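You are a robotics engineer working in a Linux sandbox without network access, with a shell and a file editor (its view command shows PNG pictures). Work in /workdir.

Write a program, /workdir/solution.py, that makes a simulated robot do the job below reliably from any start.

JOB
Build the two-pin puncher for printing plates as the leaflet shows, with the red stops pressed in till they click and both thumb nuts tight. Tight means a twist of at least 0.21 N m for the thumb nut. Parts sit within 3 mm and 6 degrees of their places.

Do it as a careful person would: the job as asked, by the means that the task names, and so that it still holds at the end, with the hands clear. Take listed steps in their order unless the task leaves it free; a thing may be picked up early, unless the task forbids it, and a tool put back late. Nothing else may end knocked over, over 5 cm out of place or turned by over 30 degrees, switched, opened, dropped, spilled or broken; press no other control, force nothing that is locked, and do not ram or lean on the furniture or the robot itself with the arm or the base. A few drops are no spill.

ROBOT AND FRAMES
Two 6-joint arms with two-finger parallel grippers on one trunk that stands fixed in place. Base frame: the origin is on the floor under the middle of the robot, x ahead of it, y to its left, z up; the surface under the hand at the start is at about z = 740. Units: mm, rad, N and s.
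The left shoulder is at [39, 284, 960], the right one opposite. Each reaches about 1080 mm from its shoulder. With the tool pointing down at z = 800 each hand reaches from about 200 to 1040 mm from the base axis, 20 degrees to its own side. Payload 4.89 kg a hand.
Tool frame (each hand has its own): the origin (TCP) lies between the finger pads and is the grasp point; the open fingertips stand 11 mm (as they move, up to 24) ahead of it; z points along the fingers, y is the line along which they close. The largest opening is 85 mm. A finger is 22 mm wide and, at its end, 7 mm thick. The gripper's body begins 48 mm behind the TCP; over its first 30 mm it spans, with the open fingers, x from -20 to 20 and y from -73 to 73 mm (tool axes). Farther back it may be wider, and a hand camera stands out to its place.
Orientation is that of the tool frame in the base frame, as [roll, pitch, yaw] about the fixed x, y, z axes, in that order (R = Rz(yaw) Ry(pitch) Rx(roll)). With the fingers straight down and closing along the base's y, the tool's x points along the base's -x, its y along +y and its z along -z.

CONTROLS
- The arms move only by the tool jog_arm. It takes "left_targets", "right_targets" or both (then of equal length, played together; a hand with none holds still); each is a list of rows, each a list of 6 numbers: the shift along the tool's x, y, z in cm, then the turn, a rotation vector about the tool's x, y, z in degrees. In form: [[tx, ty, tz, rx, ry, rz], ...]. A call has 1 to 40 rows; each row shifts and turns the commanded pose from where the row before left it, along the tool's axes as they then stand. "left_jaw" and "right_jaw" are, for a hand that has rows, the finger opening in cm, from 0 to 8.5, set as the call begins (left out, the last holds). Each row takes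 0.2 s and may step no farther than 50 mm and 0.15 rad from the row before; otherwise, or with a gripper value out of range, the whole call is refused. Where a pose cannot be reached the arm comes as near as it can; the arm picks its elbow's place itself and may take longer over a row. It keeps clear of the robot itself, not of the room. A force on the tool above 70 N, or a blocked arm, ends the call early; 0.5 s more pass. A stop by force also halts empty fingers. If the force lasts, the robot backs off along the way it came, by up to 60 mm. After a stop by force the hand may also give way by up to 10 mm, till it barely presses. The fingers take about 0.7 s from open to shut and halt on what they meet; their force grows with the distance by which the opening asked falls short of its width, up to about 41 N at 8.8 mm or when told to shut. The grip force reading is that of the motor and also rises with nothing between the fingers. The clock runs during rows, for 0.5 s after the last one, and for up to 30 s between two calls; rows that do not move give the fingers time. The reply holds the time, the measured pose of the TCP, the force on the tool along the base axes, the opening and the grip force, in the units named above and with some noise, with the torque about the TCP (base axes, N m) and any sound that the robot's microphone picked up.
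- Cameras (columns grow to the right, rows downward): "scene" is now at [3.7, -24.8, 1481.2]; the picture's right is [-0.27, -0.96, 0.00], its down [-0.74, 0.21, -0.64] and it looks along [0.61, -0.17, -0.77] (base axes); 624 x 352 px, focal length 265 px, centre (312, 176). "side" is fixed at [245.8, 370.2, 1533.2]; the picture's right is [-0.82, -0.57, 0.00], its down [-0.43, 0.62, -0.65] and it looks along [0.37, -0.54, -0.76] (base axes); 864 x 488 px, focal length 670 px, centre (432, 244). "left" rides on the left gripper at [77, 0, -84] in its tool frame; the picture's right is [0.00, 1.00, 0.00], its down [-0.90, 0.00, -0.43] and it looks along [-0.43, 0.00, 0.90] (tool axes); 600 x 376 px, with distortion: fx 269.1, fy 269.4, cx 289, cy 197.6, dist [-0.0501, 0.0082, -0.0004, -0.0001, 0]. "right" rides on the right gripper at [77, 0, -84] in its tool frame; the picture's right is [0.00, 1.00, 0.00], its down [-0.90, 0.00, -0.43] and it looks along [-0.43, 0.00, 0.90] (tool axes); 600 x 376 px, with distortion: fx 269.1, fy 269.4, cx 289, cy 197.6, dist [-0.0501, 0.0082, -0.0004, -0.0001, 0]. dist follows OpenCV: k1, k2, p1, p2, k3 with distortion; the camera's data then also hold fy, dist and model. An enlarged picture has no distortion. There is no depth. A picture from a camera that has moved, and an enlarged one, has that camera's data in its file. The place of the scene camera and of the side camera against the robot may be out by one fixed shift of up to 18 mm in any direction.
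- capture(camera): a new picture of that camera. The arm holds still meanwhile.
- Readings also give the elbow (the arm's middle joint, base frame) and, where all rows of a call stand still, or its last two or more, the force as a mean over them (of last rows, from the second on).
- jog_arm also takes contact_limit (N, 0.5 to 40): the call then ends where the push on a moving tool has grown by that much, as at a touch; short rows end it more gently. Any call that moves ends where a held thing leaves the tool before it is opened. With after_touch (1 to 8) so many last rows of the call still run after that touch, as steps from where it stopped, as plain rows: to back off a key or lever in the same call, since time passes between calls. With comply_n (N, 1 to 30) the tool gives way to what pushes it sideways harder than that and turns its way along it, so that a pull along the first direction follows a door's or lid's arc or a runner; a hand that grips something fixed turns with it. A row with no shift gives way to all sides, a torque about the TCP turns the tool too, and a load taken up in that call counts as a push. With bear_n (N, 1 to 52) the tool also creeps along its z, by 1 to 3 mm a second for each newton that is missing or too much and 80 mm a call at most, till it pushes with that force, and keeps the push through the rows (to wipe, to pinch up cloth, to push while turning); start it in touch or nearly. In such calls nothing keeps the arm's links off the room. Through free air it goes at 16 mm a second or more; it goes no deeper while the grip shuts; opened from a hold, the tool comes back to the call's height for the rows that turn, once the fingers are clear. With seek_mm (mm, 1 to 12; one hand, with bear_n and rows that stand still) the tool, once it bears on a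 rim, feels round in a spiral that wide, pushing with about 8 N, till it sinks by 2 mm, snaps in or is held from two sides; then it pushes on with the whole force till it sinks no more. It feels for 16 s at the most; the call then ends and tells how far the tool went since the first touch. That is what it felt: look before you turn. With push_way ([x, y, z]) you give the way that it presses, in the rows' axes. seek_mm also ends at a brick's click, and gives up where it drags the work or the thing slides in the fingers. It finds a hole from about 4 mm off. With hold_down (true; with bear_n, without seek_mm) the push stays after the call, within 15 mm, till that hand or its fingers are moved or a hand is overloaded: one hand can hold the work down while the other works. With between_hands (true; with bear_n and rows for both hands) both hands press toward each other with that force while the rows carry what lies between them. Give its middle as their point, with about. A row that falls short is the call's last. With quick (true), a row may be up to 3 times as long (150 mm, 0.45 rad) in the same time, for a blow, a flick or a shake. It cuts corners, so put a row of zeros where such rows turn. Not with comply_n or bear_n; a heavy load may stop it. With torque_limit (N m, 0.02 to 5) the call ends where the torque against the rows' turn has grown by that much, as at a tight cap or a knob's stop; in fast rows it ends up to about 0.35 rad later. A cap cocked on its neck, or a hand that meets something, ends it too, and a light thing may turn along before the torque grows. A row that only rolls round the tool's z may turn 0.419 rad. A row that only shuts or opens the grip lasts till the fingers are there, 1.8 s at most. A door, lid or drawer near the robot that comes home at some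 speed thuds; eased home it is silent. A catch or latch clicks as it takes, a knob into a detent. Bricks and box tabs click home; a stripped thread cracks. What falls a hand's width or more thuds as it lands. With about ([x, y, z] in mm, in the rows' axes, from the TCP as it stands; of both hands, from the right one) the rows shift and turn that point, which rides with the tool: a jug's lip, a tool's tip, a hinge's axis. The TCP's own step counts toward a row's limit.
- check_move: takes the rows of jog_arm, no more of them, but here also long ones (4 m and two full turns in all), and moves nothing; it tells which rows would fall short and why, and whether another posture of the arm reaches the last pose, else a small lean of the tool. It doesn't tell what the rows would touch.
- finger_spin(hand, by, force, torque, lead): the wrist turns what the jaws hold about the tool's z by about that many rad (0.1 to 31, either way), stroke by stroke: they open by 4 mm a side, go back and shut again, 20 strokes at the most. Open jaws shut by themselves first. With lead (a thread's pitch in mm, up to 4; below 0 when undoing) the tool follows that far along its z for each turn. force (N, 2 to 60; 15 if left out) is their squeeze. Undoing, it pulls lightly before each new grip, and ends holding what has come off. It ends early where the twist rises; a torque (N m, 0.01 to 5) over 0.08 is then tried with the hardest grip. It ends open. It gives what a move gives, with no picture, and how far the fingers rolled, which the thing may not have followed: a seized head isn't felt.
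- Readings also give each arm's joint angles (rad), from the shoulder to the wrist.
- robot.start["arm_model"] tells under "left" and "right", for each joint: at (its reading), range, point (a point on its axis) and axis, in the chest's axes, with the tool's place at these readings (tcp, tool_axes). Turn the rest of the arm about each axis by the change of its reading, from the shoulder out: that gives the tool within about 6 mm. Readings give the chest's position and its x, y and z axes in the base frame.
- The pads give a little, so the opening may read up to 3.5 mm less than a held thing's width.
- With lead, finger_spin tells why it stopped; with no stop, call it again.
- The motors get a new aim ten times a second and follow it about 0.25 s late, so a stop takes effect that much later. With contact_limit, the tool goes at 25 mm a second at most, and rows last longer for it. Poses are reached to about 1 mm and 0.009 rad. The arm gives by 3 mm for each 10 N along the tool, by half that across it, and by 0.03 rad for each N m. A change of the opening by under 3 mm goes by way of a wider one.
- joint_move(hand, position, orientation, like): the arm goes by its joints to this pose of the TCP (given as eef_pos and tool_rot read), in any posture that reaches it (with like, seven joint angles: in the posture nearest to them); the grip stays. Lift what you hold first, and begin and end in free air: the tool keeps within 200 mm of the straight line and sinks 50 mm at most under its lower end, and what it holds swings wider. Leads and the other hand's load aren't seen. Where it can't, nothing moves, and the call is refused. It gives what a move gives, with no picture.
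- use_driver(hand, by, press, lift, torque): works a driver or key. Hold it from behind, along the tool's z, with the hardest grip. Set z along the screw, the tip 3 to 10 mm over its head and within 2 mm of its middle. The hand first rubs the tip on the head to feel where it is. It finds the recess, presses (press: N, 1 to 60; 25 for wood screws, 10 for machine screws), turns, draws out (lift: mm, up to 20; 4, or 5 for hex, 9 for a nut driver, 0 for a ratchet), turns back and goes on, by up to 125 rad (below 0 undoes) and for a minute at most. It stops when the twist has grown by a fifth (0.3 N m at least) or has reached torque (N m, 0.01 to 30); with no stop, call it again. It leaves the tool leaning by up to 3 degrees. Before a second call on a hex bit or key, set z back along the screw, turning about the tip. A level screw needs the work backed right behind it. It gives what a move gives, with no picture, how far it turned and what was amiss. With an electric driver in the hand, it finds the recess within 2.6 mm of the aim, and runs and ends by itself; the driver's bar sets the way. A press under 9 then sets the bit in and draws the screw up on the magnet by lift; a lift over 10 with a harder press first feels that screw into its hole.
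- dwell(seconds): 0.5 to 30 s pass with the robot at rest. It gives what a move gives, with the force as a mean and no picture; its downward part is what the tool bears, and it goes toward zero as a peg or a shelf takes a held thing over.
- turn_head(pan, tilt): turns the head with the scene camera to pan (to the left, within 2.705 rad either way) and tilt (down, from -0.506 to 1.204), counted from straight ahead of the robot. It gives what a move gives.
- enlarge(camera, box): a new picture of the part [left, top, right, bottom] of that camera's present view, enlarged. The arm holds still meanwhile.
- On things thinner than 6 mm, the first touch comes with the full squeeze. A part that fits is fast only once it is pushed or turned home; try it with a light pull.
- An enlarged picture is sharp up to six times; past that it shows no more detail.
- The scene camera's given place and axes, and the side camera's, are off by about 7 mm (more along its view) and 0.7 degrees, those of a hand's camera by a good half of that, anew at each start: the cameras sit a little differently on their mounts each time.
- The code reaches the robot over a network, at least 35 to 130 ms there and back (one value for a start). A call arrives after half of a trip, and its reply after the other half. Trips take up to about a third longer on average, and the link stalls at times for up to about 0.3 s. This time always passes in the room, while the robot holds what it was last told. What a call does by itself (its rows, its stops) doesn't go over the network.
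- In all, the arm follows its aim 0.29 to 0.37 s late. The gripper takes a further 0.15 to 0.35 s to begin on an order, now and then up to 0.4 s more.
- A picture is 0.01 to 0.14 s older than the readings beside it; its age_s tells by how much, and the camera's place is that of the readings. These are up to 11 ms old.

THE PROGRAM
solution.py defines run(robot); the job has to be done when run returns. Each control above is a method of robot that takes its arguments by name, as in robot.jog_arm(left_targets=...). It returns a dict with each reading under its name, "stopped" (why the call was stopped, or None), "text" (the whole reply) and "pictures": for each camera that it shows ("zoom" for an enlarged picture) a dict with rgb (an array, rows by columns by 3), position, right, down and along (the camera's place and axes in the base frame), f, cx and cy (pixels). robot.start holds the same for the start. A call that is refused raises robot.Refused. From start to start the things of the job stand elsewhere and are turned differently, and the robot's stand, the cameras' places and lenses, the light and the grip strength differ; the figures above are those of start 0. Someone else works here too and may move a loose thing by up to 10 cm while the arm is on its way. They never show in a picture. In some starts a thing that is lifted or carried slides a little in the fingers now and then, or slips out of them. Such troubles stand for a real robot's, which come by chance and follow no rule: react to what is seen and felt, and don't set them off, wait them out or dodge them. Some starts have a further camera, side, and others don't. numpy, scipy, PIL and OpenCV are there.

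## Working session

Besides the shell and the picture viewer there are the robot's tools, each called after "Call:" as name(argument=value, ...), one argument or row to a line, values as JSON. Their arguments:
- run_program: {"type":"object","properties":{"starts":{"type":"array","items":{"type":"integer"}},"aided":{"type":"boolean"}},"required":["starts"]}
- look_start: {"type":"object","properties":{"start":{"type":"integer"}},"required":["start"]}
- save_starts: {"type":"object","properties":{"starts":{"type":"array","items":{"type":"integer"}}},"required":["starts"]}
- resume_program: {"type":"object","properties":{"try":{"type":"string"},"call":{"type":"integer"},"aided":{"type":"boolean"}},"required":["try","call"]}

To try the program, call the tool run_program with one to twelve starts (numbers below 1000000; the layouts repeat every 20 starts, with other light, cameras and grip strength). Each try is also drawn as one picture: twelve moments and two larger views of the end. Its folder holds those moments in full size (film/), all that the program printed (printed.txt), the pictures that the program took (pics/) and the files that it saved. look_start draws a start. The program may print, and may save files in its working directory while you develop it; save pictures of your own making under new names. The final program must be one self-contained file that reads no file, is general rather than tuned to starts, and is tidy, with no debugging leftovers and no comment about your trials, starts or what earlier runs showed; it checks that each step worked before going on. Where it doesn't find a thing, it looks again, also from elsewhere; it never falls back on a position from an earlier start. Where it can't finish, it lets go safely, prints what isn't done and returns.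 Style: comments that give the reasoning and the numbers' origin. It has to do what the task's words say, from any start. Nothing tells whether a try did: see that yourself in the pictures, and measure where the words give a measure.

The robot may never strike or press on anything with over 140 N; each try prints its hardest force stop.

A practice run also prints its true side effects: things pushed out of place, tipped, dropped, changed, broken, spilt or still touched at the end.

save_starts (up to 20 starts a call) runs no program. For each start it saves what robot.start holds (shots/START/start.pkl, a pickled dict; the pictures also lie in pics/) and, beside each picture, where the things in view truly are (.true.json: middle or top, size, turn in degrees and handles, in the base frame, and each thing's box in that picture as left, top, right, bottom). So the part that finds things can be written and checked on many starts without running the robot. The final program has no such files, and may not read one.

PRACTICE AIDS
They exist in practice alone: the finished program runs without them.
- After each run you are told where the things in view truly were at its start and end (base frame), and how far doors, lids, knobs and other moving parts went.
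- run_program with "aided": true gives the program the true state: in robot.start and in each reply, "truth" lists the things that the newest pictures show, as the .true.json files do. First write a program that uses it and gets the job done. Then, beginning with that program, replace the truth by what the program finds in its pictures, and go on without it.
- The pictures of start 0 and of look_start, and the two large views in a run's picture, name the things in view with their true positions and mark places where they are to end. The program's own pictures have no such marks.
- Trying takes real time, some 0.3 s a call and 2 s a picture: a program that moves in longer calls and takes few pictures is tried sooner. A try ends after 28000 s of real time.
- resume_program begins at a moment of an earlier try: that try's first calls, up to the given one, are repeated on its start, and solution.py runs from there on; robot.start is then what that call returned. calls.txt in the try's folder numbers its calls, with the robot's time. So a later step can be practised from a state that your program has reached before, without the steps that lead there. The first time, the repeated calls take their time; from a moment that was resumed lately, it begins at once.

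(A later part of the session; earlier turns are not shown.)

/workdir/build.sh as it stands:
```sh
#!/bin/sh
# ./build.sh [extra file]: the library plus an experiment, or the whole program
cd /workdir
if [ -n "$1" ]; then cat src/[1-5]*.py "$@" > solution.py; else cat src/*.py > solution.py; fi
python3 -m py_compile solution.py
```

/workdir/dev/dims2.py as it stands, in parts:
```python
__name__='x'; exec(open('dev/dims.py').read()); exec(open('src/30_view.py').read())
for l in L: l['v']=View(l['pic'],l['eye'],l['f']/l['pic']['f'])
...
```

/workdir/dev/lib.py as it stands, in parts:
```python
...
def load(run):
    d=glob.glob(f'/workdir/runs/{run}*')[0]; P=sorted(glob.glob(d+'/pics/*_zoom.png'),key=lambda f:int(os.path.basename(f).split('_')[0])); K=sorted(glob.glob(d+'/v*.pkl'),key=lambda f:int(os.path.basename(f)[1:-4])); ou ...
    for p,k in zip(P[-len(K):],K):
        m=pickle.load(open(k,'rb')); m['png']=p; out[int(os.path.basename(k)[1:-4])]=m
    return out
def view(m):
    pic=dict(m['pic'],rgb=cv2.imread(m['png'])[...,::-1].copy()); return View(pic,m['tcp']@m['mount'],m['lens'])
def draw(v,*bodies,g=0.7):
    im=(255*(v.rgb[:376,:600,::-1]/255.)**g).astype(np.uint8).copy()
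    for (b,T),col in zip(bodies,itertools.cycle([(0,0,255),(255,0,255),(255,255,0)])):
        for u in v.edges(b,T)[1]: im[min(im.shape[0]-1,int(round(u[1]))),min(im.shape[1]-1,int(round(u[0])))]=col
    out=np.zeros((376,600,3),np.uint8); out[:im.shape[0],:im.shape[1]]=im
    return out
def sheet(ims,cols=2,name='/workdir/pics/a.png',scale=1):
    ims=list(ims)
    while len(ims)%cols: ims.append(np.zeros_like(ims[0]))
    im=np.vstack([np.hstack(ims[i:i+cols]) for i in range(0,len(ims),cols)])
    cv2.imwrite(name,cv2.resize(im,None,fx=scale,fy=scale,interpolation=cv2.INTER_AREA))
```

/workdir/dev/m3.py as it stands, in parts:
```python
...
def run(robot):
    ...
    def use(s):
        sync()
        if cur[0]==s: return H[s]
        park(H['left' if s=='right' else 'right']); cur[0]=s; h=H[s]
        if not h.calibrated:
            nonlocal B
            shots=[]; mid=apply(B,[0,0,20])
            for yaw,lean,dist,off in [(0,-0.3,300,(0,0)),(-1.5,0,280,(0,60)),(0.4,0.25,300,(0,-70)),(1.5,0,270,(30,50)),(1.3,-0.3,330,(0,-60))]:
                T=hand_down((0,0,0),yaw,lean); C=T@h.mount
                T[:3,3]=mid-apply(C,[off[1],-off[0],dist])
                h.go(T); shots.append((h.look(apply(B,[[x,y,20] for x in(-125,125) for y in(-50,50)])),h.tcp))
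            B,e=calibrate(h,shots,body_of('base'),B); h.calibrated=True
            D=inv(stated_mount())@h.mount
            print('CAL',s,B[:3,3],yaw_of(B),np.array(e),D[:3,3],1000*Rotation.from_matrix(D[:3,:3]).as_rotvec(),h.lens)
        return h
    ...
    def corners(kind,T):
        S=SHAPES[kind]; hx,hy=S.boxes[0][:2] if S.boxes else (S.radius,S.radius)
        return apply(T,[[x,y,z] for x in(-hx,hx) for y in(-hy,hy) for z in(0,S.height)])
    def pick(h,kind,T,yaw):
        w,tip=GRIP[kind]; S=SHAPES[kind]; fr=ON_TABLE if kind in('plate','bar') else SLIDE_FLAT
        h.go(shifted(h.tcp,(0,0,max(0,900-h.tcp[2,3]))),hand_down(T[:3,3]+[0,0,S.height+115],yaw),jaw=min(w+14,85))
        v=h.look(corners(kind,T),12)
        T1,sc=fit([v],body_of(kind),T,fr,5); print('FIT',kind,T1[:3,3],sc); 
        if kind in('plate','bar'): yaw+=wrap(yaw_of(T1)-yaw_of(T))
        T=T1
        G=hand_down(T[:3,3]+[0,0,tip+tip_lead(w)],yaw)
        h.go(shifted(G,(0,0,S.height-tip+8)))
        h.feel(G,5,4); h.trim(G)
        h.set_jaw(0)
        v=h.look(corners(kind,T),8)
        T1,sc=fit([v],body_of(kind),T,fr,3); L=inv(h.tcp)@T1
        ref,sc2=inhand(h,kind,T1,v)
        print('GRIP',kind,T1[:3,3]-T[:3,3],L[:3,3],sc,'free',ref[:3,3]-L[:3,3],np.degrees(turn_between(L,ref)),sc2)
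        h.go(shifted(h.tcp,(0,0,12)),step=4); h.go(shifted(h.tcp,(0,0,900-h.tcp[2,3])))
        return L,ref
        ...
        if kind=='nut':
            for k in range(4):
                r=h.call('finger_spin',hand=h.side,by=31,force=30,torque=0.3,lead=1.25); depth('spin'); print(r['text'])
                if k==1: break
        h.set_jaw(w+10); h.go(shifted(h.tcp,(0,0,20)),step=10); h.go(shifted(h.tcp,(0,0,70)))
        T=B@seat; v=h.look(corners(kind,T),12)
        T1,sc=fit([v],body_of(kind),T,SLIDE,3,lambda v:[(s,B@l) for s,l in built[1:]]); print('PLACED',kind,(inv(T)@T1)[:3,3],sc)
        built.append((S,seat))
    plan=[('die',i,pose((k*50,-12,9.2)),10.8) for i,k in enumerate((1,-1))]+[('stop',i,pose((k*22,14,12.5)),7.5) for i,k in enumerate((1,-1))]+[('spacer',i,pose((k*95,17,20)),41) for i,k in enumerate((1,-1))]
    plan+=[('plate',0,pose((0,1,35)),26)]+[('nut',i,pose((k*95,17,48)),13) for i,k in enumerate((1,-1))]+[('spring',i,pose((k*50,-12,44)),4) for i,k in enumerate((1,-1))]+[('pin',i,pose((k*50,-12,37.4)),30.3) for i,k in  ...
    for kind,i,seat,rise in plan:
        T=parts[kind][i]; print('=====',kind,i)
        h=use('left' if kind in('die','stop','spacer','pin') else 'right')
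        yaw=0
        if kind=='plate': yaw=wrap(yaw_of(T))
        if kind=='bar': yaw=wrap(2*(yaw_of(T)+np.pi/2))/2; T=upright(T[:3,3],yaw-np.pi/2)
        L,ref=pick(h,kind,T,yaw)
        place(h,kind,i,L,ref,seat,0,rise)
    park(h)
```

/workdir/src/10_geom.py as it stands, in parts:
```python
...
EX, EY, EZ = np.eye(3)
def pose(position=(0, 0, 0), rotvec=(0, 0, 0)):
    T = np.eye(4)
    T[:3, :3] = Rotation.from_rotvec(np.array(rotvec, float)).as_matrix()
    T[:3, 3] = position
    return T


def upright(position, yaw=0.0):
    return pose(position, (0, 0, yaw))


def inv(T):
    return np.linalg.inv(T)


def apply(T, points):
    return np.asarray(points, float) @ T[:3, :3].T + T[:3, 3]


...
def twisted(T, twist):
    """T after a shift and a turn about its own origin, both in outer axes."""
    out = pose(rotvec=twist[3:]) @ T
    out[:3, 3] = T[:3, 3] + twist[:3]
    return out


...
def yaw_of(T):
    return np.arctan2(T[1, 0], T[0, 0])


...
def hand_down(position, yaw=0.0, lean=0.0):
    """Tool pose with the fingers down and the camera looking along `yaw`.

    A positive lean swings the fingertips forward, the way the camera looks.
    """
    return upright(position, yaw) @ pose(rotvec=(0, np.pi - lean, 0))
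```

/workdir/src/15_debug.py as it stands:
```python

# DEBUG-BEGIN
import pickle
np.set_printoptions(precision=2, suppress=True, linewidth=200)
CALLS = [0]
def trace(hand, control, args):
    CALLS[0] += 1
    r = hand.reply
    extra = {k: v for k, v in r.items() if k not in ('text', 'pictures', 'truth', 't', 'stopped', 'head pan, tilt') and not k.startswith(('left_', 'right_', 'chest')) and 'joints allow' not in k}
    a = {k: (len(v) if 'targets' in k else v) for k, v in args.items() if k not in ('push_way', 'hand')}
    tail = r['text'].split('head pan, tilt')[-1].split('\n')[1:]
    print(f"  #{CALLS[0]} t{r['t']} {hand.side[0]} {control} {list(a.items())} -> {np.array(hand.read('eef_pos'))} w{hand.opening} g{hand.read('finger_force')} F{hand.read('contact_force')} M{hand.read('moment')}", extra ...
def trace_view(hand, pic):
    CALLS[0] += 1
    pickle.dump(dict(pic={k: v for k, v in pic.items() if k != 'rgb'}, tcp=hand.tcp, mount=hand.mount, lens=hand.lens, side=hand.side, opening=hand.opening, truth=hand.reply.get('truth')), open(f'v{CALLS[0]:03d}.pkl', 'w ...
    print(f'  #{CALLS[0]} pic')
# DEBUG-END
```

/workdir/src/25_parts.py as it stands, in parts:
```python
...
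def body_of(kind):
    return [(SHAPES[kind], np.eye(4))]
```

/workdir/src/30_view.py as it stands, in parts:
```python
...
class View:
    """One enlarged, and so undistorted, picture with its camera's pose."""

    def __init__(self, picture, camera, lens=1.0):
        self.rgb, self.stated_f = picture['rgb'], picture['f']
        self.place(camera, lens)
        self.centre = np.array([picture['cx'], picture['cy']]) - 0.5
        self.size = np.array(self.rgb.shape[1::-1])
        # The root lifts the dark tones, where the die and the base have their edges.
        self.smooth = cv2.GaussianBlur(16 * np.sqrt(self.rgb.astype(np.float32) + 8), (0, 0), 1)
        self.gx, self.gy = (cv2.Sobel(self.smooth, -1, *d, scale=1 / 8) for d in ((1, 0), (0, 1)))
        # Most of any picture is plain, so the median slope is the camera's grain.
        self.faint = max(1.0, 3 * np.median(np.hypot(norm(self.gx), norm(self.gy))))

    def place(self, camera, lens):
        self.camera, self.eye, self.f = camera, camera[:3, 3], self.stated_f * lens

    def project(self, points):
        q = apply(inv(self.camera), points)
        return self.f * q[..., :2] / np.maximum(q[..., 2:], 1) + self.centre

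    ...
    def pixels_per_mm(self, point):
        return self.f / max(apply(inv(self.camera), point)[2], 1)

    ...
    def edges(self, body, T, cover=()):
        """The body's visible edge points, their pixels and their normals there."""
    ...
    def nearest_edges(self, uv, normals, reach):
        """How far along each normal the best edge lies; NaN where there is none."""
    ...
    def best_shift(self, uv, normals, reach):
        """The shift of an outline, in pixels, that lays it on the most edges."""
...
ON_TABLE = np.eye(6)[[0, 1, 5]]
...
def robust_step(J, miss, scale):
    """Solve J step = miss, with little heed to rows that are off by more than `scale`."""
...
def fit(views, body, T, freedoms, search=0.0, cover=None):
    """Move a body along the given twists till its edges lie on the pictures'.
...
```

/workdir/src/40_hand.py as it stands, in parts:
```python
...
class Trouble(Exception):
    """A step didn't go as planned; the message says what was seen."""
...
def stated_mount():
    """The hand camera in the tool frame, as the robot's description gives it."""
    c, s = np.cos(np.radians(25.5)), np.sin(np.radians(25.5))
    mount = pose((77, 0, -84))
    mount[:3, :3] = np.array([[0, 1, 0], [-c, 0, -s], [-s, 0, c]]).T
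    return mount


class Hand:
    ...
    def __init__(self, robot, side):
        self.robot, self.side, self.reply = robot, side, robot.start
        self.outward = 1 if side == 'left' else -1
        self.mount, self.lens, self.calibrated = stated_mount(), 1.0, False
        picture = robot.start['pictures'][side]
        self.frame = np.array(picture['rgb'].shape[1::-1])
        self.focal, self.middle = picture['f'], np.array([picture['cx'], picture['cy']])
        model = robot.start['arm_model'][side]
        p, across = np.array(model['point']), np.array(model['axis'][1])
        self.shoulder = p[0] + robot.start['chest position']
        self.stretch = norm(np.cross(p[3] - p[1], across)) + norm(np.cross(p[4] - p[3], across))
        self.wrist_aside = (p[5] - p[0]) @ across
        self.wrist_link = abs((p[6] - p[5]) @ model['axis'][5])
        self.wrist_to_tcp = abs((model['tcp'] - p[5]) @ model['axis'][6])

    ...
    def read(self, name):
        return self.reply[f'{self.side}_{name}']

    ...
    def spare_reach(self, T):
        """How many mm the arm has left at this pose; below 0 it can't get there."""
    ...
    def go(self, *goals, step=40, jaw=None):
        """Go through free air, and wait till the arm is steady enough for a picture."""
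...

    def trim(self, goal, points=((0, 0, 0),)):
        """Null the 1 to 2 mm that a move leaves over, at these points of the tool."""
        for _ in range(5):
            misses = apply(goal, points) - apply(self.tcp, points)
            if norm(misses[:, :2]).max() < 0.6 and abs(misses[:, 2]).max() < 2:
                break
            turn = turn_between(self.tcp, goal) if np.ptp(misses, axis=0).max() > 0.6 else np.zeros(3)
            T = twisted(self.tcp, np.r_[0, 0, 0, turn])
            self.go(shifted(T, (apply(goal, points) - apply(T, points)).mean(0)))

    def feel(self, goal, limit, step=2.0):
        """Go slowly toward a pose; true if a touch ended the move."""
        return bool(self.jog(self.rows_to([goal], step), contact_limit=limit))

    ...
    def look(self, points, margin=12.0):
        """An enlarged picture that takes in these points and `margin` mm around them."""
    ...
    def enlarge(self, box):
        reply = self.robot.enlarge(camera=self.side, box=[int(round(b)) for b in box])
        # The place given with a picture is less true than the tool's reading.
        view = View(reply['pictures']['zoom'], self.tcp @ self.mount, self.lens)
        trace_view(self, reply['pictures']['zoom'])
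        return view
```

```bash
cd /workdir; sed -e "s/{'stopped in.*/STOP/" -e "s/jog_arm //; s/('left_targets', /(/; s/('right_targets', /(/" runs/010_start3/printed.txt | cut -c1-170 | grep -v ' pic$' | sed -n '8,200p'
```

```text
CAL left [619.94 -40.16 739.68] -1.5702640647149069 [0.13 0.26 0.14 0.31 0.27] [ 0.72  2.3  -2.4 ] [ 1.85 -7.51  2.48] 1.002080992802844
  #12 t26.0 l [(15), ('left_jaw', 3.4)] -> [669.4 226.1 876.5] w33.5 g0.0 F[0.3, -0.1, 0.5] M[0.0, 0.0, 0.02]  
FIT die [668.98 226.45 740.  ] 0.9864864864864865
  #14 t28.0 l [(6)] -> [667.6 227.  793.5] w33.5 g0.0 F[0.4, -0.4, 0.1] M[-0.01, 0.01, 0.01]  
  #15 t29.8 l [(6), ('contact_limit', 5)] -> [669.6 226.2 776.1] w33.5 g0.2 F[0.3, 0.4, 0.6] M[0.0, -0.03, 0.03]  
  #16 t31.3 l [(4)] -> [668.7 225.9 776.9] w33.5 g0.0 F[-0.1, 0.7, -0.2] M[-0.02, 0.01, -0.01]  
  #17 t32.7 l [(4)] -> [668.3 227.2 777.2] w33.5 g0.2 F[0.4, 0.8, 0.5] M[-0.02, 0.01, 0.01]  
  #18 t34.1 l [(4)] -> [669.8 226.2 776. ] w33.5 g0.0 F[0.1, -0.5, 0.1] M[-0.03, 0.02, 0.0]  
  #19 t35.6 l [(4)] -> [668.8 227.1 776.9] w33.5 g0.1 F[-1.6, 0.1, 0.4] M[-0.01, -0.02, 0.0]  
  #20 t37.0 l [(4)] -> [669.  226.1 776.9] w33.5 g0.1 F[-0.1, 0.3, -0.9] M[0.01, -0.02, 0.01]  
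  #21 t39.2 l [(6), ('left_jaw', 0.0)] -> [669.  226.  777.1] w19.8 g43.3 F[0.2, 0.4, 0.4] M[-0.02, -0.02, -0.02]  
GRIP die [ 0.16 -0.25  0.  ] [ 0.01  0.27 37.1 ] 0.9054054054054054 free [-0.42 -0.01  0.68] [-0.    0.12 -0.  ] 0.9054054054054054
  #23 t41.3 l [(6)] -> [669.4 227.1 788.6] w19.8 g43.7 F[0.3, 0.1, -0.5] M[0.02, 0.02, 0.02]  
  #24 t43.1 l [(6)] -> [669.4 227.3 900.8] w19.8 g44.2 F[-0.4, -0.1, -1.4] M[-0.05, -0.01, -0.02]  
  #25 t46.1 l [(12)] -> [605.7 -93.6 897.9] w19.8 g44.0 F[0.4, 0.1, 0.3] M[-0.02, -0.01, -0.03]  
  #26 t47.6 l [(4)] -> [607.7 -90.2 900.6] w19.8 g43.1 F[-0.1, 0.2, -0.4] M[-0.02, -0.03, 0.01]  
INHAND die [-0.1  -0.02  0.1 ] [-0.   -0.08  0.  ] 0.8603603603603603
BASE [620.15 -40.14 739.68] -1.5699663243284043 0.8850710900473934
  #29 t49.8 l [(6)] -> [608.3 -88.4 801.3] w19.8 g43.8 F[-0.6, 1.3, -1.1] M[0.01, 0.0, 0.0]  
  #30 t51.2 l [(4)] -> [608.6 -90.9 800.4] w19.8 g44.1 F[0.3, 0.0, -1.1] M[-0.04, -0.01, -0.01]  
  #31 t52.6 l [(4)] -> [607.6 -89.8 800.2] w19.8 g43.8 F[-0.2, -0.4, -0.1] M[0.01, -0.01, -0.04]  
  #32 t54.1 l [(4)] -> [608.7 -90.9 801.1] w19.8 g43.5 F[0.5, 0.9, -0.2] M[-0.03, 0.0, -0.01]  
  #33 t55.5 l [(4)] -> [608.6 -89.8 800.9] w19.8 g43.0 F[0.4, -0.2, 0.6] M[0.01, -0.01, -0.03]  
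  #34 t58.3 l [(11), ('contact_limit', 8)] -> [607.8 -89.9 787.1] w19.8 g44.6 F[1.7, 1.2, -0.3] M[0.01, 0.0, -0.02] STOP
DEPTH feel die  [-0.33  0.31  1.12]
  #35 t60.9 l [(10), ('bear_n', 15)] -> [607.9 -90.1 786.9] w19.8 g43.9 F[-3.0, 1.8, 14.1] M[0.1, 0.03, -0.03]  
DEPTH push die  [-0.19  0.18  0.92]
  #36 t63.5 l [(6), ('left_jaw', 3.0)] -> [607.9 -90.1 786.9] w30.2 g0.1 F[0.3, 0.4, -0.6] M[-0.01, -0.03, 0.01]  
  #37 t65.0 l [(4)] -> [608.  -90.1 783.6] w30.2 g0.1 F[0.6, 0.2, 2.4] M[0.08, 0.01, -0.01]  
  #38 t66.4 l [(4)] -> [607.7 -89.8 788.6] w30.2 g0.1 F[-0.3, -0.6, -0.1] M[0.0, 0.01, 0.02]  
DEPTH up die  [-0.43  0.41  2.62]
  #39 t68.3 l [(6), ('left_jaw', 3.0)] -> [607.7 -89.8 788.7] w30.2 g0.1 F[-0.1, 0.8, 0.1] M[0.0, 0.01, 0.0]  
  #40 t69.9 l [(5)] -> [606.6 -90.1 809.3] w30.2 g0.1 F[0.7, -0.7, -1.1] M[-0.03, 0.01, 0.0]  
  #41 t71.5 l [(5)] -> [606.2 -89.2 878.3] w30.2 g0.0 F[0.0, 0.4, 0.3] M[-0.02, -0.01, 0.0]  
PLACED die [ 0.08 -0.24  0.1 ] 0.9099099099099099
===== die 1
  #43 t74.5 l [(11), ('left_jaw', 3.4)] -> [645.2 120.4 876.1] w34.8 g0.1 F[-0.4, 0.6, 0.5] M[-0.01, -0.03, -0.01]  
FIT die [644.9  121.05 740.  ] 0.963963963963964
  #45 t76.5 l [(6)] -> [645.7 120.8 793. ] w34.8 g0.0 F[0.7, 0.0, -0.3] M[0.02, -0.03, 0.01]  
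  #46 t78.4 l [(6), ('contact_limit', 5)] -> [645.7 120.1 777.6] w34.8 g0.1 F[0.1, 0.4, 0.7] M[-0.01, 0.02, 0.02]  
  #47 t79.8 l [(4)] -> [645.5 121.1 777.9] w34.8 g0.2 F[0.7, 0.1, 0.1] M[0.01, 0.02, 0.01]  
  #48 t82.2 l [(6), ('left_jaw', 0.0)] -> [645.1 121.3 777.8] w20.0 g43.9 F[0.0, 0.1, 0.2] M[-0.02, 0.0, -0.01]  
GRIP die [0.26 0.47 0.  ] [-0.17  0.16 37.8 ] 0.9144144144144144 free [-0.42 -0.01  0.71] [0.   0.17 0.  ] 0.9414414414414415
  #50 t84.3 l [(6)] -> [644.6 121.3 787.9] w20.0 g43.8 F[-0.2, 1.0, -0.2] M[0.0, -0.03, -0.02]  
  #51 t86.2 l [(6)] -> [645.7 122.3 900.3] w20.0 g44.1 F[-0.1, 0.9, -0.3] M[0.0, -0.01, -0.01]  
  #52 t88.0 l [(6)] -> [605.8   8.6 900.4] w20.0 g43.4 F[-0.3, 0.3, -1.0] M[-0.03, -0.01, 0.02]  
INHAND die [-0.17  0.    0.21] [ 0.   -0.09 -0.  ] 0.9414414414414415
BASE [620.2  -39.99 739.68] -1.5684865054639279 0.9196704428424305
  #55 t90.2 l [(6)] -> [608.7  12.1 802.8] w20.0 g44.1 F[0.2, -0.1, -0.4] M[0.0, 0.02, 0.01]  
  #56 t91.6 l [(4)] -> [607.7   9.9 800.6] w20.0 g43.3 F[-0.6, -0.1, 0.2] M[0.03, -0.01, 0.0]  
  #57 t94.1 l [(10), ('contact_limit', 8)] -> [608.    9.5 787.7] w20.0 g43.5 F[0.3, 1.8, 0.8] M[0.04, 0.0, 0.01] STOP
DEPTH feel die  [ 0.09 -0.18  1.02]
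  #58 t96.7 l [(6), ('left_jaw', 3.0)] -> [608.1   8.3 787.7] w29.7 g0.0 F[-0.4, 0.8, 0.1] M[0.02, 0.0, 0.02]  
  #59 t98.3 l [(5)] -> [607.9   8.5 807.5] w29.7 g0.1 F[0.0, 0.9, -0.8] M[0.01, 0.03, 0.0]  
  #60 t100.0 l [(5)] -> [607.9   8.4 877.5] w29.7 g0.0 F[0.7, 0.3, 0.1] M[0.0, 0.01, 0.0]  
PLACED die [ 0.34  0.68 -0.24] 0.9369369369369369
===== stop 0
  #62 t103.4 l [(13), ('left_jaw', 2.8)] -> [769. 261. 904.] w27.3 g0.0 F[-0.1, 0.1, -0.4] M[-0.01, -0.02, 0.0]  
FIT stop [770.22 259.1  770.  ] 0.9186991869918699
  #64 t105.4 l [(6)] -> [770.1 256.8 823.6] w27.3 g0.0 F[0.6, -0.3, -0.6] M[0.0, -0.01, -0.02]  
  #65 t107.2 l [(6), ('contact_limit', 5)] -> [770.3 260.5 805. ] w27.3 g0.1 F[0.7, 0.1, -0.6] M[-0.04, 0.03, -0.02]  
  #66 t108.7 l [(4)] -> [770.5 258.8 803.8] w27.3 g0.0 F[-0.1, -0.3, -0.3] M[0.0, -0.04, 0.01]  
  #67 t111.1 l [(6), ('left_jaw', 0.0)] -> [770.5 258.8 803.8] w13.4 g44.0 F[0.8, -0.6, -0.2] M[0.01, -0.06, 0.01]  
GRIP stop [ 0.17 -0.11  0.  ] [ 0.28  0.16 33.8 ] 0.8538461538461538 free [-0.32 -0.04  0.86] [ 0.   1.1 -0. ] 0.8396946564885496
  #69 t113.2 l [(6)] -> [770.9 258.7 816.4] w13.4 g44.2 F[0.5, -0.1, -0.4] M[0.01, 0.02, -0.02]  
  #70 t115.0 l [(6)] -> [770.9 258.7 898.9] w13.4 g43.9 F[-0.1, -0.2, 0.7] M[0.0, 0.02, -0.02]  
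  #71 t118.0 l [(12)] -> [632.4 -58.5 901.9] w13.4 g43.4 F[-0.6, 0.4, 0.3] M[0.02, 0.0, 0.0]  
  #72 t119.5 l [(4)] -> [635.  -62.6 900.3] w13.4 g43.5 F[0.0, -0.4, -0.4] M[-0.01, -0.03, 0.02]  
INHAND stop [ 0.06  0.01 -0.43] [-0.   -0.78 -0.  ] 0.7923076923076923
BASE [620.   -39.9  739.68] -1.5719029360528671 0.8972972972972973
  #75 t121.7 l [(6)] -> [634.6 -64.5 798.3] w13.4 g44.3 F[0.4, 1.3, 0.3] M[0.01, 0.01, 0.04]  
  #76 t123.2 l [(4)] -> [634.5 -62.4 796.9] w13.4 g43.7 F[0.2, 0.3, 0.3] M[-0.01, -0.02, 0.04]  
  #77 t124.9 l [(9), ('contact_limit', 8)] -> [634.6 -62.8 792.2] w13.4 g43.8 F[-0.6, 1.1, 1.6] M[0.0, 0.01, -0.04] STOP
DEPTH feel stop  [ 0.51 -0.67  6.22]
  #78 t127.3 l [(5), ('bear_n', 10), ('seek_mm', 3)] -> [634.4 -61.9 786. ] w13.4 g43.7 F[0.9, 0.2, 0.4] M[0.1, -0.03, -0.01] {'the left tool went since the first touch':
DEPTH seek stop  [0.14 0.23 0.02]
  #79 t128.5 l [(5), ('contact_limit', 3)] -> [634.5 -61.9 786. ] w13.4 g43.5 F[-0.3, 0.6, -1.2] M[0.1, -0.05, 0.02] STOP
DEPTH pull stop  [0.18 0.3  0.02]
  #80 t129.7 l [(3)] -> [634.5 -61.9 786.1] w13.4 g43.5 F[-1.1, -0.8, 0.2] M[0.08, -0.04, 0.04]  
  #81 t130.8 l [(5), ('contact_limit', 2)] -> [634.5 -61.9 786.1] w13.4 g43.8 F[0.3, -0.1, 0.8] M[0.07, -0.03, 0.03] STOP
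DEPTH back stop  [0.18 0.23 0.12]
  #82 t133.0 l [(6), ('left_jaw', 2.4)] -> [634.5 -61.9 786.1] w24.3 g0.2 F[-0.2, -0.1, -1.0] M[0.02, 0.02, -0.01]  
  #83 t134.7 l [(5)] -> [634.6 -62.1 805.9] w24.3 g0.1 F[0.4, 0.6, 0.5] M[0.01, -0.03, 0.02]  
  #84 t136.3 l [(5)] -> [635.3 -62.6 875.1] w24.3 g0.0 F[0.1, 0.5, -0.4] M[-0.02, 0.0, 0.0]  
PLACED stop [-0.15 -0.43  1.35] 0.9186991869918699
===== stop 1
  #86 t139.7 l [(13), ('left_jaw', 2.8)] -> [774.  219.2 905.6] w28.2 g0.1 F[-0.6, 0.2, 0.3] M[0.0, 0.01, 0.02]  
FIT stop [774.47 219.21 770.  ] 0.9024390243902439
  #88 t141.7 l [(6)] -> [774.9 217.9 822.8] w28.2 g0.0 F[0.3, 0.3, -0.1] M[0.02, 0.01, -0.03]  
  #89 t143.5 l [(6), ('contact_limit', 5)] -> [773.3 220.4 805.1] w28.2 g0.1 F[0.3, 0.0, 0.6] M[-0.01, 0.02, -0.02]  
  #90 t144.9 l [(4)] -> [774.6 219.3 805.1] w28.2 g0.1 F[0.2, 0.1, 0.4] M[0.02, -0.03, -0.04]  
  #91 t147.3 l [(6), ('left_jaw', 0.0)] -> [774.6 219.3 805.2] w13.8 g43.9 F[-0.1, -0.3, -0.6] M[0.02, 0.0, -0.01]  
GRIP stop [0.3  0.39 0.  ] [-0.17  0.28 35.2 ] 0.8914728682170543 free [-0.35 -0.16  0.8 ] [ 0.    0.69 -0.  ] 0.8615384615384616
  #93 t149.4 l [(6)] -> [773.9 219.4 816.6] w13.8 g43.5 F[0.4, 0.5, 0.8] M[-0.03, 0.0, -0.03]  
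  #94 t151.2 l [(6)] -> [775.  219.6 899.9] w13.8 g43.7 F[0.2, 0.0, -0.5] M[-0.01, 0.0, -0.01]  
  #95 t153.9 l [(10)] -> [633.8 -17.1 899.6] w13.8 g44.1 F[0.2, -0.4, -0.1] M[-0.01, 0.02, -0.01]  
INHAND stop [ 0.24  0.06 -0.42] [-0.   -0.08  0.  ] 0.8384615384615385
BASE [620.46 -40.23 739.68] -1.569321777563981 0.9193277310924369
  #98 t156.1 l [(6)] -> [633.8 -18.2 798.7] w13.8 g43.8 F[-0.2, 0.0, 0.0] M[0.0, -0.01, -0.01]  
  #99 t158.4 l [(9), ('contact_limit', 8)] -> [634.1 -18.2 787.2] w13.8 g43.6 F[0.4, 1.1, -1.1] M[0.03, 0.01, 0.01] {'heard': 'snap', 'stopped in row 9 (left hand)': "the
DEPTH feel stop  [-0.16  0.31 -0.18]
  #100 t160.5 l [(6), ('left_jaw', 2.4)] -> [634.2 -18.3 787.6] w24.5 g0.1 F[0.2, 0.0, -0.5] M[-0.01, -0.02, 0.01]  
  #101 t162.1 l [(5)] -> [634.1 -19.1 808.9] w24.5 g0.1 F[-0.1, -0.6, -0.1] M[-0.01, 0.02, -0.07]  
  #102 t163.7 l [(5)] -> [634.8 -19.1 878.2] w24.5 g0.0 F[0.3, 0.4, 0.3] M[-0.01, -0.02, 0.0]  
PLACED stop [-0.35 -0.74  1.34] 0.9186991869918699
===== spacer 0
  #104 t166.7 l [(11), ('left_jaw', 3.5)] -> [598.1 204.9 869.7] w35.4 g0.0 F[0.5, -0.8, 0.6] M[-0.01, -0.02, 0.0]  
FIT spacer [599.98 203.3  740.  ] 0.871244635193133
  #106 t168.8 l [(6)] -> [602.  202.4 786. ] w35.4 g0.1 F[0.3, -0.8, -0.1] M[-0.01, 0.03, -0.05]  
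  #107 t170.6 l [(6), ('contact_limit', 5)] -> [598.6 203.4 767.1] w35.4 g0.0 F[0.3, -0.2, -0.9] M[0.03, 0.02, 0.0]  
  #108 t172.0 l [(4)] -> [600.6 203.4 767.1] w35.4 g0.1 F[0.5, 0.4, -0.6] M[0.03, -0.02, -0.06]  
  #109 t173.5 l [(4)] -> [599.4 203.1 767.4] w35.4 g0.1 F[-0.3, 0.3, 0.4] M[-0.01, 0.0, 0.0]  
  #110 t174.9 l [(4)] -> [599.4 203.1 767.4] w35.4 g0.0 F[0.8, -0.6, 0.7] M[-0.01, -0.04, 0.01]  
  #111 t176.3 l [(4)] -> [600.3 204.2 767.1] w35.4 g0.1 F[-0.4, -0.6, -0.1] M[0.01, 0.0, 0.04]  
  #112 t177.8 l [(4)] -> [600.5 202.6 766.9] w35.4 g0.1 F[0.5, -0.2, -0.1] M[0.01, -0.01, -0.02]  
  #113 t180.2 l [(6), ('left_jaw', 0.0)] -> [600.5 202.6 767. ] w20.2 g44.0 F[0.1, 0.8, -0.5] M[-0.01, -0.01, 0.0]  
GRIP spacer [ 0.01 -0.51  0.  ] [ 0.57  0.18 27.  ] 0.9353448275862069 free [ 0.03  0.   -0.09] [-0.   -0.14  0.  ] 0.9396551724137931
  #115 t182.3 l [(6)] -> [600.7 202.4 778.2] w20.2 g43.4 F[0.1, -0.1, 0.5] M[0.01, -0.02, 0.01]  
  #116 t184.3 l [(7)] -> [601.7 202.8 901.5] w20.2 g43.7 F[0.3, 0.7, 0.1] M[0.02, 0.04, 0.0]  
  #117 t187.4 l [(12)] -> [ 638.  -134.5  897.2] w20.2 g43.7 F[1.3, 0.5, 0.1] M[-0.01, -0.01, -0.02]  
INHAND spacer [0.02 0.03 0.02] [ 0.    0.13 -0.  ] 0.9310344827586207
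BASE [619.82 -39.82 739.68] -1.5700905528207505 0.9335968379446641
  #120 t189.5 l [(5)] -> [ 638.5 -136.2  831.9] w20.2 g43.6 F[-0.7, -0.2, 0.2] M[0.01, 0.02, -0.01]  
  #121 t190.9 l [(4)] -> [ 637.5 -135.2  832. ] w20.2 g44.2 F[0.3, 0.9, -0.3] M[-0.01, 0.02, -0.02]  
  #122 t196.7 l [(26), ('contact_limit', 8)] -> [ 637.8 -135.5  787.1] w20.2 g43.7 F[-0.3, 1.0, 1.2] M[-0.02, 0.01, 0.04] STOP
DEPTH feel spacer  [ 0.34 -0.6   0.42]
  #123 t199.0 l [(6), ('left_jaw', 3.1)] -> [ 637.7 -135.5  787.1] w31.3 g0.0 F[0.0, 1.0, 0.2] M[0.01, 0.01, 0.05]  
  #124 t200.6 l [(5)] -> [ 637.7 -134.3  806.6] w31.3 g0.0 F[0.2, -0.2, 0.3] M[-0.02, 0.02, -0.01]  
  #125 t202.2 l [(5)] -> [ 639.1 -135.3  876.7] w31.3 g0.0 F[0.2, -0.2, 0.1] M[-0.03, 0.01, -0.03]  
PLACED spacer [ 0.8   0.35 -0.23] 0.8240343347639485
===== spacer 1
  #127 t206.3 l [(16), ('left_jaw', 3.5)] -> [680.2 267.6 868.9] w35.4 g0.0 F[0.1, -0.3, -0.3] M[0.0, -0.01, 0.02]  
FIT spacer [681.78 266.93 740.  ] 0.8275862068965517
  #129 t208.3 l [(6)] -> [681.3 267.9 789.2] w35.4 g0.1 F[-0.1, 0.3, 0.1] M[0.03, 0.01, 0.01]  
  #130 t210.4 l [(7), ('contact_limit', 5)] -> [683.4 265.9 765.6] w35.4 g0.0 F[-0.2, 0.8, 0.7] M[-0.01, -0.02, 0.02]  
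  #131 t211.8 l [(4)] -> [681.6 266.9 767. ] w35.4 g0.0 F[1.3, -0.2, 0.1] M[-0.02, 0.02, -0.02]  
  #132 t214.2 l [(6), ('left_jaw', 0.0)] -> [681.6 266.9 766.9] w20.6 g43.9 F[-0.2, -0.9, -1.3] M[0.0, 0.01, -0.03]  
GRIP spacer [0.07 0.1  0.  ] [-0.34  0.23 26.9 ] 0.9137931034482759 free [ 0.05  0.   -0.08] [ 0. -0. -0.] 0.9181034482758621
  #134 t216.3 l [(6)] -> [681.9 266.6 778.2] w20.6 g43.2 F[0.1, 0.2, 1.0] M[0.03, 0.01, -0.01]  
  #135 t218.4 l [(7)] -> [680.1 266.9 902.2] w20.6 g44.0 F[-0.9, -0.1, -0.5] M[0.02, 0.0, -0.01]  
  #136 t220.8 l [(9)] -> [639.   54.3 897.1] w20.6 g43.8 F[-0.2, 0.3, -0.2] M[0.02, 0.02, -0.01]  
INHAND spacer [-0.11  0.    0.25] [0.   0.17 0.  ] 0.9141630901287554
BASE [620.44 -39.98 739.68] -1.5699498669051477 0.9125607217210271
  #139 t223.0 l [(5)] -> [636.9  53.9 833.2] w20.6 g43.6 F[-0.3, 0.4, 0.1] M[0.01, -0.01, 0.03]  
  #140 t224.4 l [(4)] -> [637.   55.  831.9] w20.6 g43.6 F[0.2, -0.4, 0.8] M[-0.01, 0.03, 0.02]  
  #141 t230.1 l [(26), ('contact_limit', 8)] -> [636.7  55.7 786.7] w20.6 g43.7 F[-0.4, -0.3, 1.8] M[-0.02, -0.05, -0.01] STOP
DEPTH feel spacer  [-0.4   0.8   0.12]
  #142 t232.3 l [(6), ('left_jaw', 3.1)] -> [636.7  55.7 786.7] w31.1 g0.1 F[0.2, 0.6, 0.6] M[0.02, -0.02, 0.02]  
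  #143 t234.0 l [(5)] -> [637.1  55.4 806.9] w31.1 g0.1 F[-0.1, 0.0, -0.5] M[0.0, 0.0, 0.04]  
  #144 t235.6 l [(5)] -> [638.3  56.9 875.6] w31.1 g0.0 F[-0.2, 0.2, -0.1] M[-0.01, 0.01, 0.01]  
PLACED spacer [-0.51 -0.6  -0.19] 0.8025751072961373
===== plate 0
  #146 t241.2 l [(23)] -> [ 349.5  617.8 1051.4] w31.1 g0.0 F[-0.2, -0.5, 0.5] M[-0.01, -0.01, 0.02]  
  #147 t245.8 r [(20)] -> [624.  -41.4 953.1] w85.3 g0.1 F[-0.5, -0.3, 0.8] M[0.01, -0.01, -0.01]  
  #149 t249.3 r [(14)] -> [559.3   0.2 929. ] w85.3 g0.0 F[0.2, -0.1, 0.7] M[0.01, -0.04, -0.01]  
  #151 t253.5 r [(17)] -> [504.5 -12.3 927.7] w85.3 g0.1 F[0.2, 0.2, 0.2] M[0.01, 0.0, -0.01]  
  #153 t256.6 r [(12)] -> [668.5 -55.7 932.6] w85.3 g0.0 F[-0.3, 0.5, 0.0] M[-0.05, 0.01, 0.0]  
  #155 t258.8 r [(7)] -> [563.2 -21.2 980.9] w85.3 g0.1 F[-0.2, -0.3, -0.1] M[0.03, -0.01, -0.01]  
CAL right [620.56 -39.53 740.78] -1.58085427994209 [0.32 0.74 0.24 0.56 0.55] [ 3.08  4.97 17.85] [  9.52 -19.6    6.41] 0.9159078546581289
  #157 t264.3 r [(12), ('right_jaw', 7.0)] -> [790.  -12.5 870.7] w70.2 g0.1 F[-0.4, 0.7, 0.2] M[0.01, 0.01, 0.0]  
FIT plate [787.56  -9.83 740.  ] 0.6557971014492754
  #159 t266.3 r [(6)] -> [785.4  -9.3 778.5] w70.2 g0.1 F[-0.8, 0.0, 0.0] M[-0.05, 0.02, 0.0]  
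  #160 t268.0 r [(6), ('contact_limit', 5)] -> [787.4  -9.  769.1] w70.2 g0.2 F[1.8, -0.3, 1.2] M[0.01, 0.02, -0.01] STOP
  #161 t269.5 r [(4)] -> [787.3  -9.3 768. ] w71.2 g4.9 F[-2.3, -1.0, 11.0] M[-0.03, 0.51, -0.05]  
  #162 t270.9 r [(4)] -> [786.6  -8.9 767.2] w72.8 g9.4 F[-6.6, 0.8, 21.2] M[-0.08, 0.93, -0.06]  
  #163 t272.3 r [(4)] -> [787.4  -9.1 766.4] w73.6 g13.9 F[-7.9, 1.7, 28.3] M[-0.13, 1.25, -0.03]  
  #164 t273.8 r [(4)] -> [791.1 -11.3 755.6] w73.9 g5.9 F[-0.1, 0.0, 14.0] M[-0.05, -0.27, -0.05]  
  #165 t275.2 r [(4)] -> [787.3 -11.1 756.6] w72.8 g2.6 F[2.0, -1.8, 5.5] M[-0.04, -0.07, 0.02]  
  #166 t276.3 r [(4)] -> [786.1  -9.2 760.3] w72.2 g1.0 F[0.6, 0.9, 2.3] M[0.01, 0.02, -0.01] STOP
Traceback (most recent call last):
  File "solution.py", line 657, in run
    L,ref=pick(h,kind,T,yaw)
          ~~~~^^^^^^^^^^^^^^
  File "solution.py", line 609, in pick
    h.feel(G,5,4); h.trim(G)
                   ~~~~~~^^^
  File "solution.py", line 487, in trim
    self.go(shifted(T, (apply(goal, points) - apply(T, points)).mean(0)))
    ~~~~~~~^^^^^^^^^^^^^^^^^^^^^^^^^^^^^^^^^^^^^^^^^^^^^^^^^^^^^^^^^^^^^^
  File "solution.py", line 477, in go
    raise Trouble(f'the {self.side} hand stopped {miss:.0f} mm short ({stopped})')
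<run_path>.Trouble: the right hand stopped 3 mm short (stopped in row 3 (right hand): the held thing left the tool; the commanded pose is now the measured one)
```

```bash
cd /workdir && grep -n '#78 ' runs/010_start3/printed.txt | cut -c150-900; cat > dev/t1.py <<'EOF'
exec(open('/workdir/dev/lib.py').read())
M=load('010')
B=upright((620,-40,740),-np.pi/2)
for k,m in M.items():
    if m['truth']:
        p=[t['centre'] for t in m['truth'] if t['name']=='guide plate']
        if k>120: print(k,p)
sheet([draw(view(M[k]),(body_of('base'),B)) for k in (148,150,152,154,156,158)],3,scale=0.7)
EOF
python3 dev/t1.py
```

```text
.01] {'the left tool went since the first touch': [-0.2, 0.8, -5.9], 'heard': 'snap', 'stopped in row 5 (left hand)': 'it sank and bears again, or is held from two sides; the commanded pose is now the measured one'} ['heard: snap', 'stopped in row 5 (left hand): it sank and bears again, or is held from two sides; the commanded pose is now the measured one']
126 [[789.0, -10.0, 746.0]]
128 [[789.0, -10.0, 746.0]]
133 [[789.0, -10.0, 746.0]]
137 [[789.0, -10.0, 746.0]]
138 [[789.0, -10.0, 746.0]]
145 [[789.0, -10.0, 746.0]]
148 [[789.0, -10.0, 746.0]]
150 [[789.0, -10.0, 746.0]]
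152 [[789.0, -10.0, 746.0]]
154 [[789.0, -10.0, 746.0]]
156 [[789.0, -10.0, 746.0]]
158 [[789.0, -10.0, 746.0]]
```

View /workdir/pics/a.png

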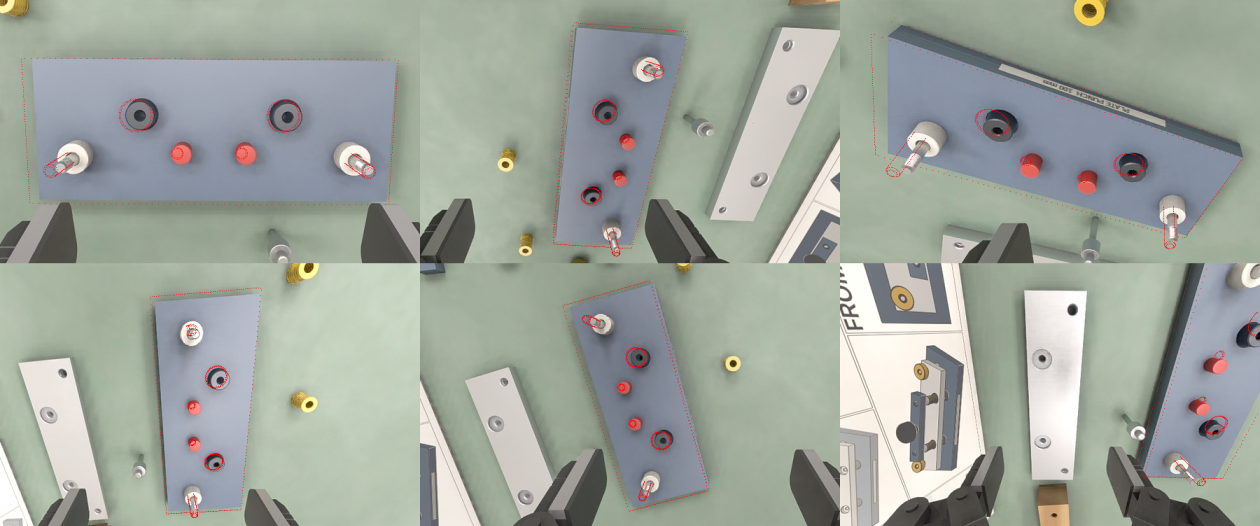

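```bash
cd /workdir && python3 - <<'EOF'
s=open('src/30_view.py').read()
s=s.replace('''    def __init__(self, picture, camera, lens=1.0):
        self.rgb, self.stated_f = picture['rgb'], picture['f']
        self.place(camera, lens)
''','''    def __init__(self, picture, tcp, mount):
        self.rgb, self.f, self.tcp = picture['rgb'], picture['f'], tcp
        self.place(mount)
''').replace('''    def place(self, camera, lens):
        self.camera, self.eye, self.f = camera, camera[:3, 3], self.stated_f * lens
''','''    def place(self, mount):
        self.camera = self.tcp @ mount
        self.eye = self.camera[:3, 3]
''')
open('src/30_view.py','w').write(s)
s=open('src/40_hand.py').read()
s=s.replace("self.mount, self.lens, self.calibrated = stated_mount(), 1.0, False","self.mount, self.calibrated = stated_mount(), False").replace("View(reply['pictures']['zoom'], self.tcp @ self.mount, self.lens)","View(reply['pictures']['zoom'], self.tcp, self.mount)")
open('src/40_hand.py','w').write(s)
s=open('src/15_debug.py').read().replace("lens=hand.lens, ","")
open('src/15_debug.py','w').write(s)
s=open('dev/lib.py').read().replace("View(pic,m['tcp']@m['mount'],m['lens'])","View(pic,m['tcp'],m['mount'])")
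open('dev/lib.py','w').write(s)
EOF
cat > src/50_calib.py <<'EOF'

def calibrate(views, mount, body, T):
    """Find how a camera truly sits on its hand, from pictures of one resting body.

    One mount and one pose of the body have to explain all the views. At first
    they disagree by many mm, so each is fitted on its own to learn which
    pixels show which edge. Returns the mount, the body's pose and each
    picture's median miss in mm.
    """
    def varied(x):
        return mount @ pose(x[:3], x[3:6] / 300), twisted(T, np.r_[x[6:9], 0, 0, x[9] / 100])

    def misses(x):
        tried, S = varied(x)
        out = []
        for view, (points, uv, normals) in zip(views, matches):
            view.place(tried)
            out.append(((uv - view.project(apply(S, points))) * normals).sum(1)
                       / view.pixels_per_mm(S[:3, 3]))
        return out

    def merit(depth):
        for view in views:
            view.place(mount @ pose(depth * EZ))
        return sum(v.best_shift(*v.edges(body, T)[1:], 16 * v.pixels_per_mm(T[:3, 3]))[1] for v in views)

    # The camera is off most along its view, which changes the size of what it sees.
    mount = mount @ pose(max(np.arange(-15, 16, 3), key=merit) * EZ)
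    for search, reach in ((16, 1.5), (6, 1.0), (0, 0.8), (0, 0.5), (0, 0.4), (0, 0.4)):
        matches = []
        for view in views:
            view.place(mount)
            S = T
            if search:
                S = fit([view], body, S, ON_TABLE, search)[0]
                S = fit([view], body, S, np.eye(6)[[0, 1, 2, 5]])[0]
            points, uv, normals = view.edges(body, S)
            offset = view.nearest_edges(uv, normals, max(1.5, reach * view.pixels_per_mm(S[:3, 3])))
            ok = np.isfinite(offset)
            matches.append((apply(inv(S), points[ok]), (uv + offset[:, None] * normals)[ok], normals[ok]))
        for scale in (3 * reach, reach / 3) if search else (reach / 3,):
            miss = np.concatenate(misses(np.zeros(10)))
            J = np.array([miss - np.concatenate(misses(0.01 * x)) for x in np.eye(10)]).T / 0.01
            mount, T = varied(robust_step(J, miss, scale))
    return mount, T, [np.median(abs(m)) if len(m) > 50 else np.inf for m in misses(np.zeros(10))]
EOF
cat > dev/t1.py <<'EOF'
exec(open('/workdir/dev/lib.py').read())
import time
M=load('010')
for ks in((3,5,7,9,11),(148,150,152,154,156)):
  for off in((0,0,0),(4,-5,0.02),(-6,3,-0.02)):
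    B=upright((620+off[0],-40+off[1],740),-np.pi/2+off[2])
    V=[view(M[k]) for k in ks]; t=time.time()
    m,B,e=calibrate(V,stated_mount(),body_of('base'),B); D=inv(stated_mount())@m
    print(B[:3,3],yaw_of(B),np.array(e),D[:3,3],1000*Rotation.from_matrix(D[:3,:3]).as_rotvec(),time.time()-t)
EOF
python3 dev/t1.py; nproc
```

```text
[619.95 -40.14 739.76] -1.569722400626006 [0.13 0.25 0.14 0.31 0.28] [ 0.64  2.35 -1.89] [ 1.99 -7.22  2.03] 5.920246362686157
[619.95 -40.14 739.76] -1.5697219272357141 [0.13 0.25 0.14 0.32 0.28] [ 0.64  2.35 -1.89] [ 1.99 -7.22  2.03] 4.92880654335022
[619.95 -40.14 739.76] -1.5697165873191894 [0.13 0.25 0.14 0.31 0.28] [ 0.64  2.35 -1.89] [ 1.98 -7.21  2.02] 5.956701993942261
[619.93 -40.27 740.07] -1.5752303136902996 [0.18 0.28 0.15 0.26 0.35] [-3.91  0.98 -9.93] [0.26 1.83 1.18] 5.442385673522949
[619.93 -40.27 740.07] -1.575225957841237 [0.18 0.28 0.15 0.26 0.35] [-3.91  0.98 -9.93] [0.26 1.83 1.19] 5.811142683029175
[619.93 -40.27 740.07] -1.5752290834412404 [0.18 0.28 0.15 0.26 0.35] [-3.91  0.98 -9.93] [0.26 1.83 1.18] 4.989391088485718
2
```

```bash
cd /workdir && python3 - <<'EOF'
s=open('dev/m3.py').read()
s=s.replace("shots.append((h.look(apply(B,[[x,y,20] for x in(-125,125) for y in(-50,50)])),h.tcp))","shots.append(h.look(apply(B,[[x,y,20] for x in(-125,125) for y in(-50,50)])))")
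s=s.replace("B,e=calibrate(h,shots,body_of('base'),B)","h.mount,B,e=calibrate(shots,h.mount,built,B)").replace(",h.lens)",")")
s=s.replace("h.feel(G,5,4); h.trim(G)","""if h.feel(G,5,4): raise Trouble('touch')
        h.trim(G,near=1.0)""")
s=s.replace("in plan:\n","in plan[4:]:\n")
s=s.replace("h=use('left' if kind in('die','stop','spacer','pin') else 'right')","h=use(max(H,key=lambda s:min(H[s].spare_reach(hand_down((*X[:2,3],900))) for X in (T,B@seat))+(1000 if s==cur[0] and min(H[s].spare_reach(hand_down((*X[:2,3],900))) for X in (T,B@seat))>30 else 0)))")
s=s.replace("pose((k*50,-12,9.2)),10.8","pose((k*50,-12,10)),10")
s=s.replace("        v=h.look(corners(kind,T),12)\n        T1,sc=fit([v],body_of(kind),T,fr,5)","        h.go(hand_down(T[:3,3]+[0,0,S.height+45],yaw))\n        v=h.look(corners(kind,T),12)\n        T1,sc=fit([v],body_of(kind),T,fr,5)")
open('dev/m3.py','w').write(s)
s=open('src/40_hand.py').read()
s=s.replace("def trim(self, goal, points=((0, 0, 0),)):","def trim(self, goal, points=((0, 0, 0),), near=0.6):").replace("max() < 0.6 and","max() < near and").replace("axis=0).max() > 0.6 else","axis=0).max() > near else")
open('src/40_hand.py','w').write(s)
EOF
./build.sh dev/m3.py
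```

```text
(no output)
```

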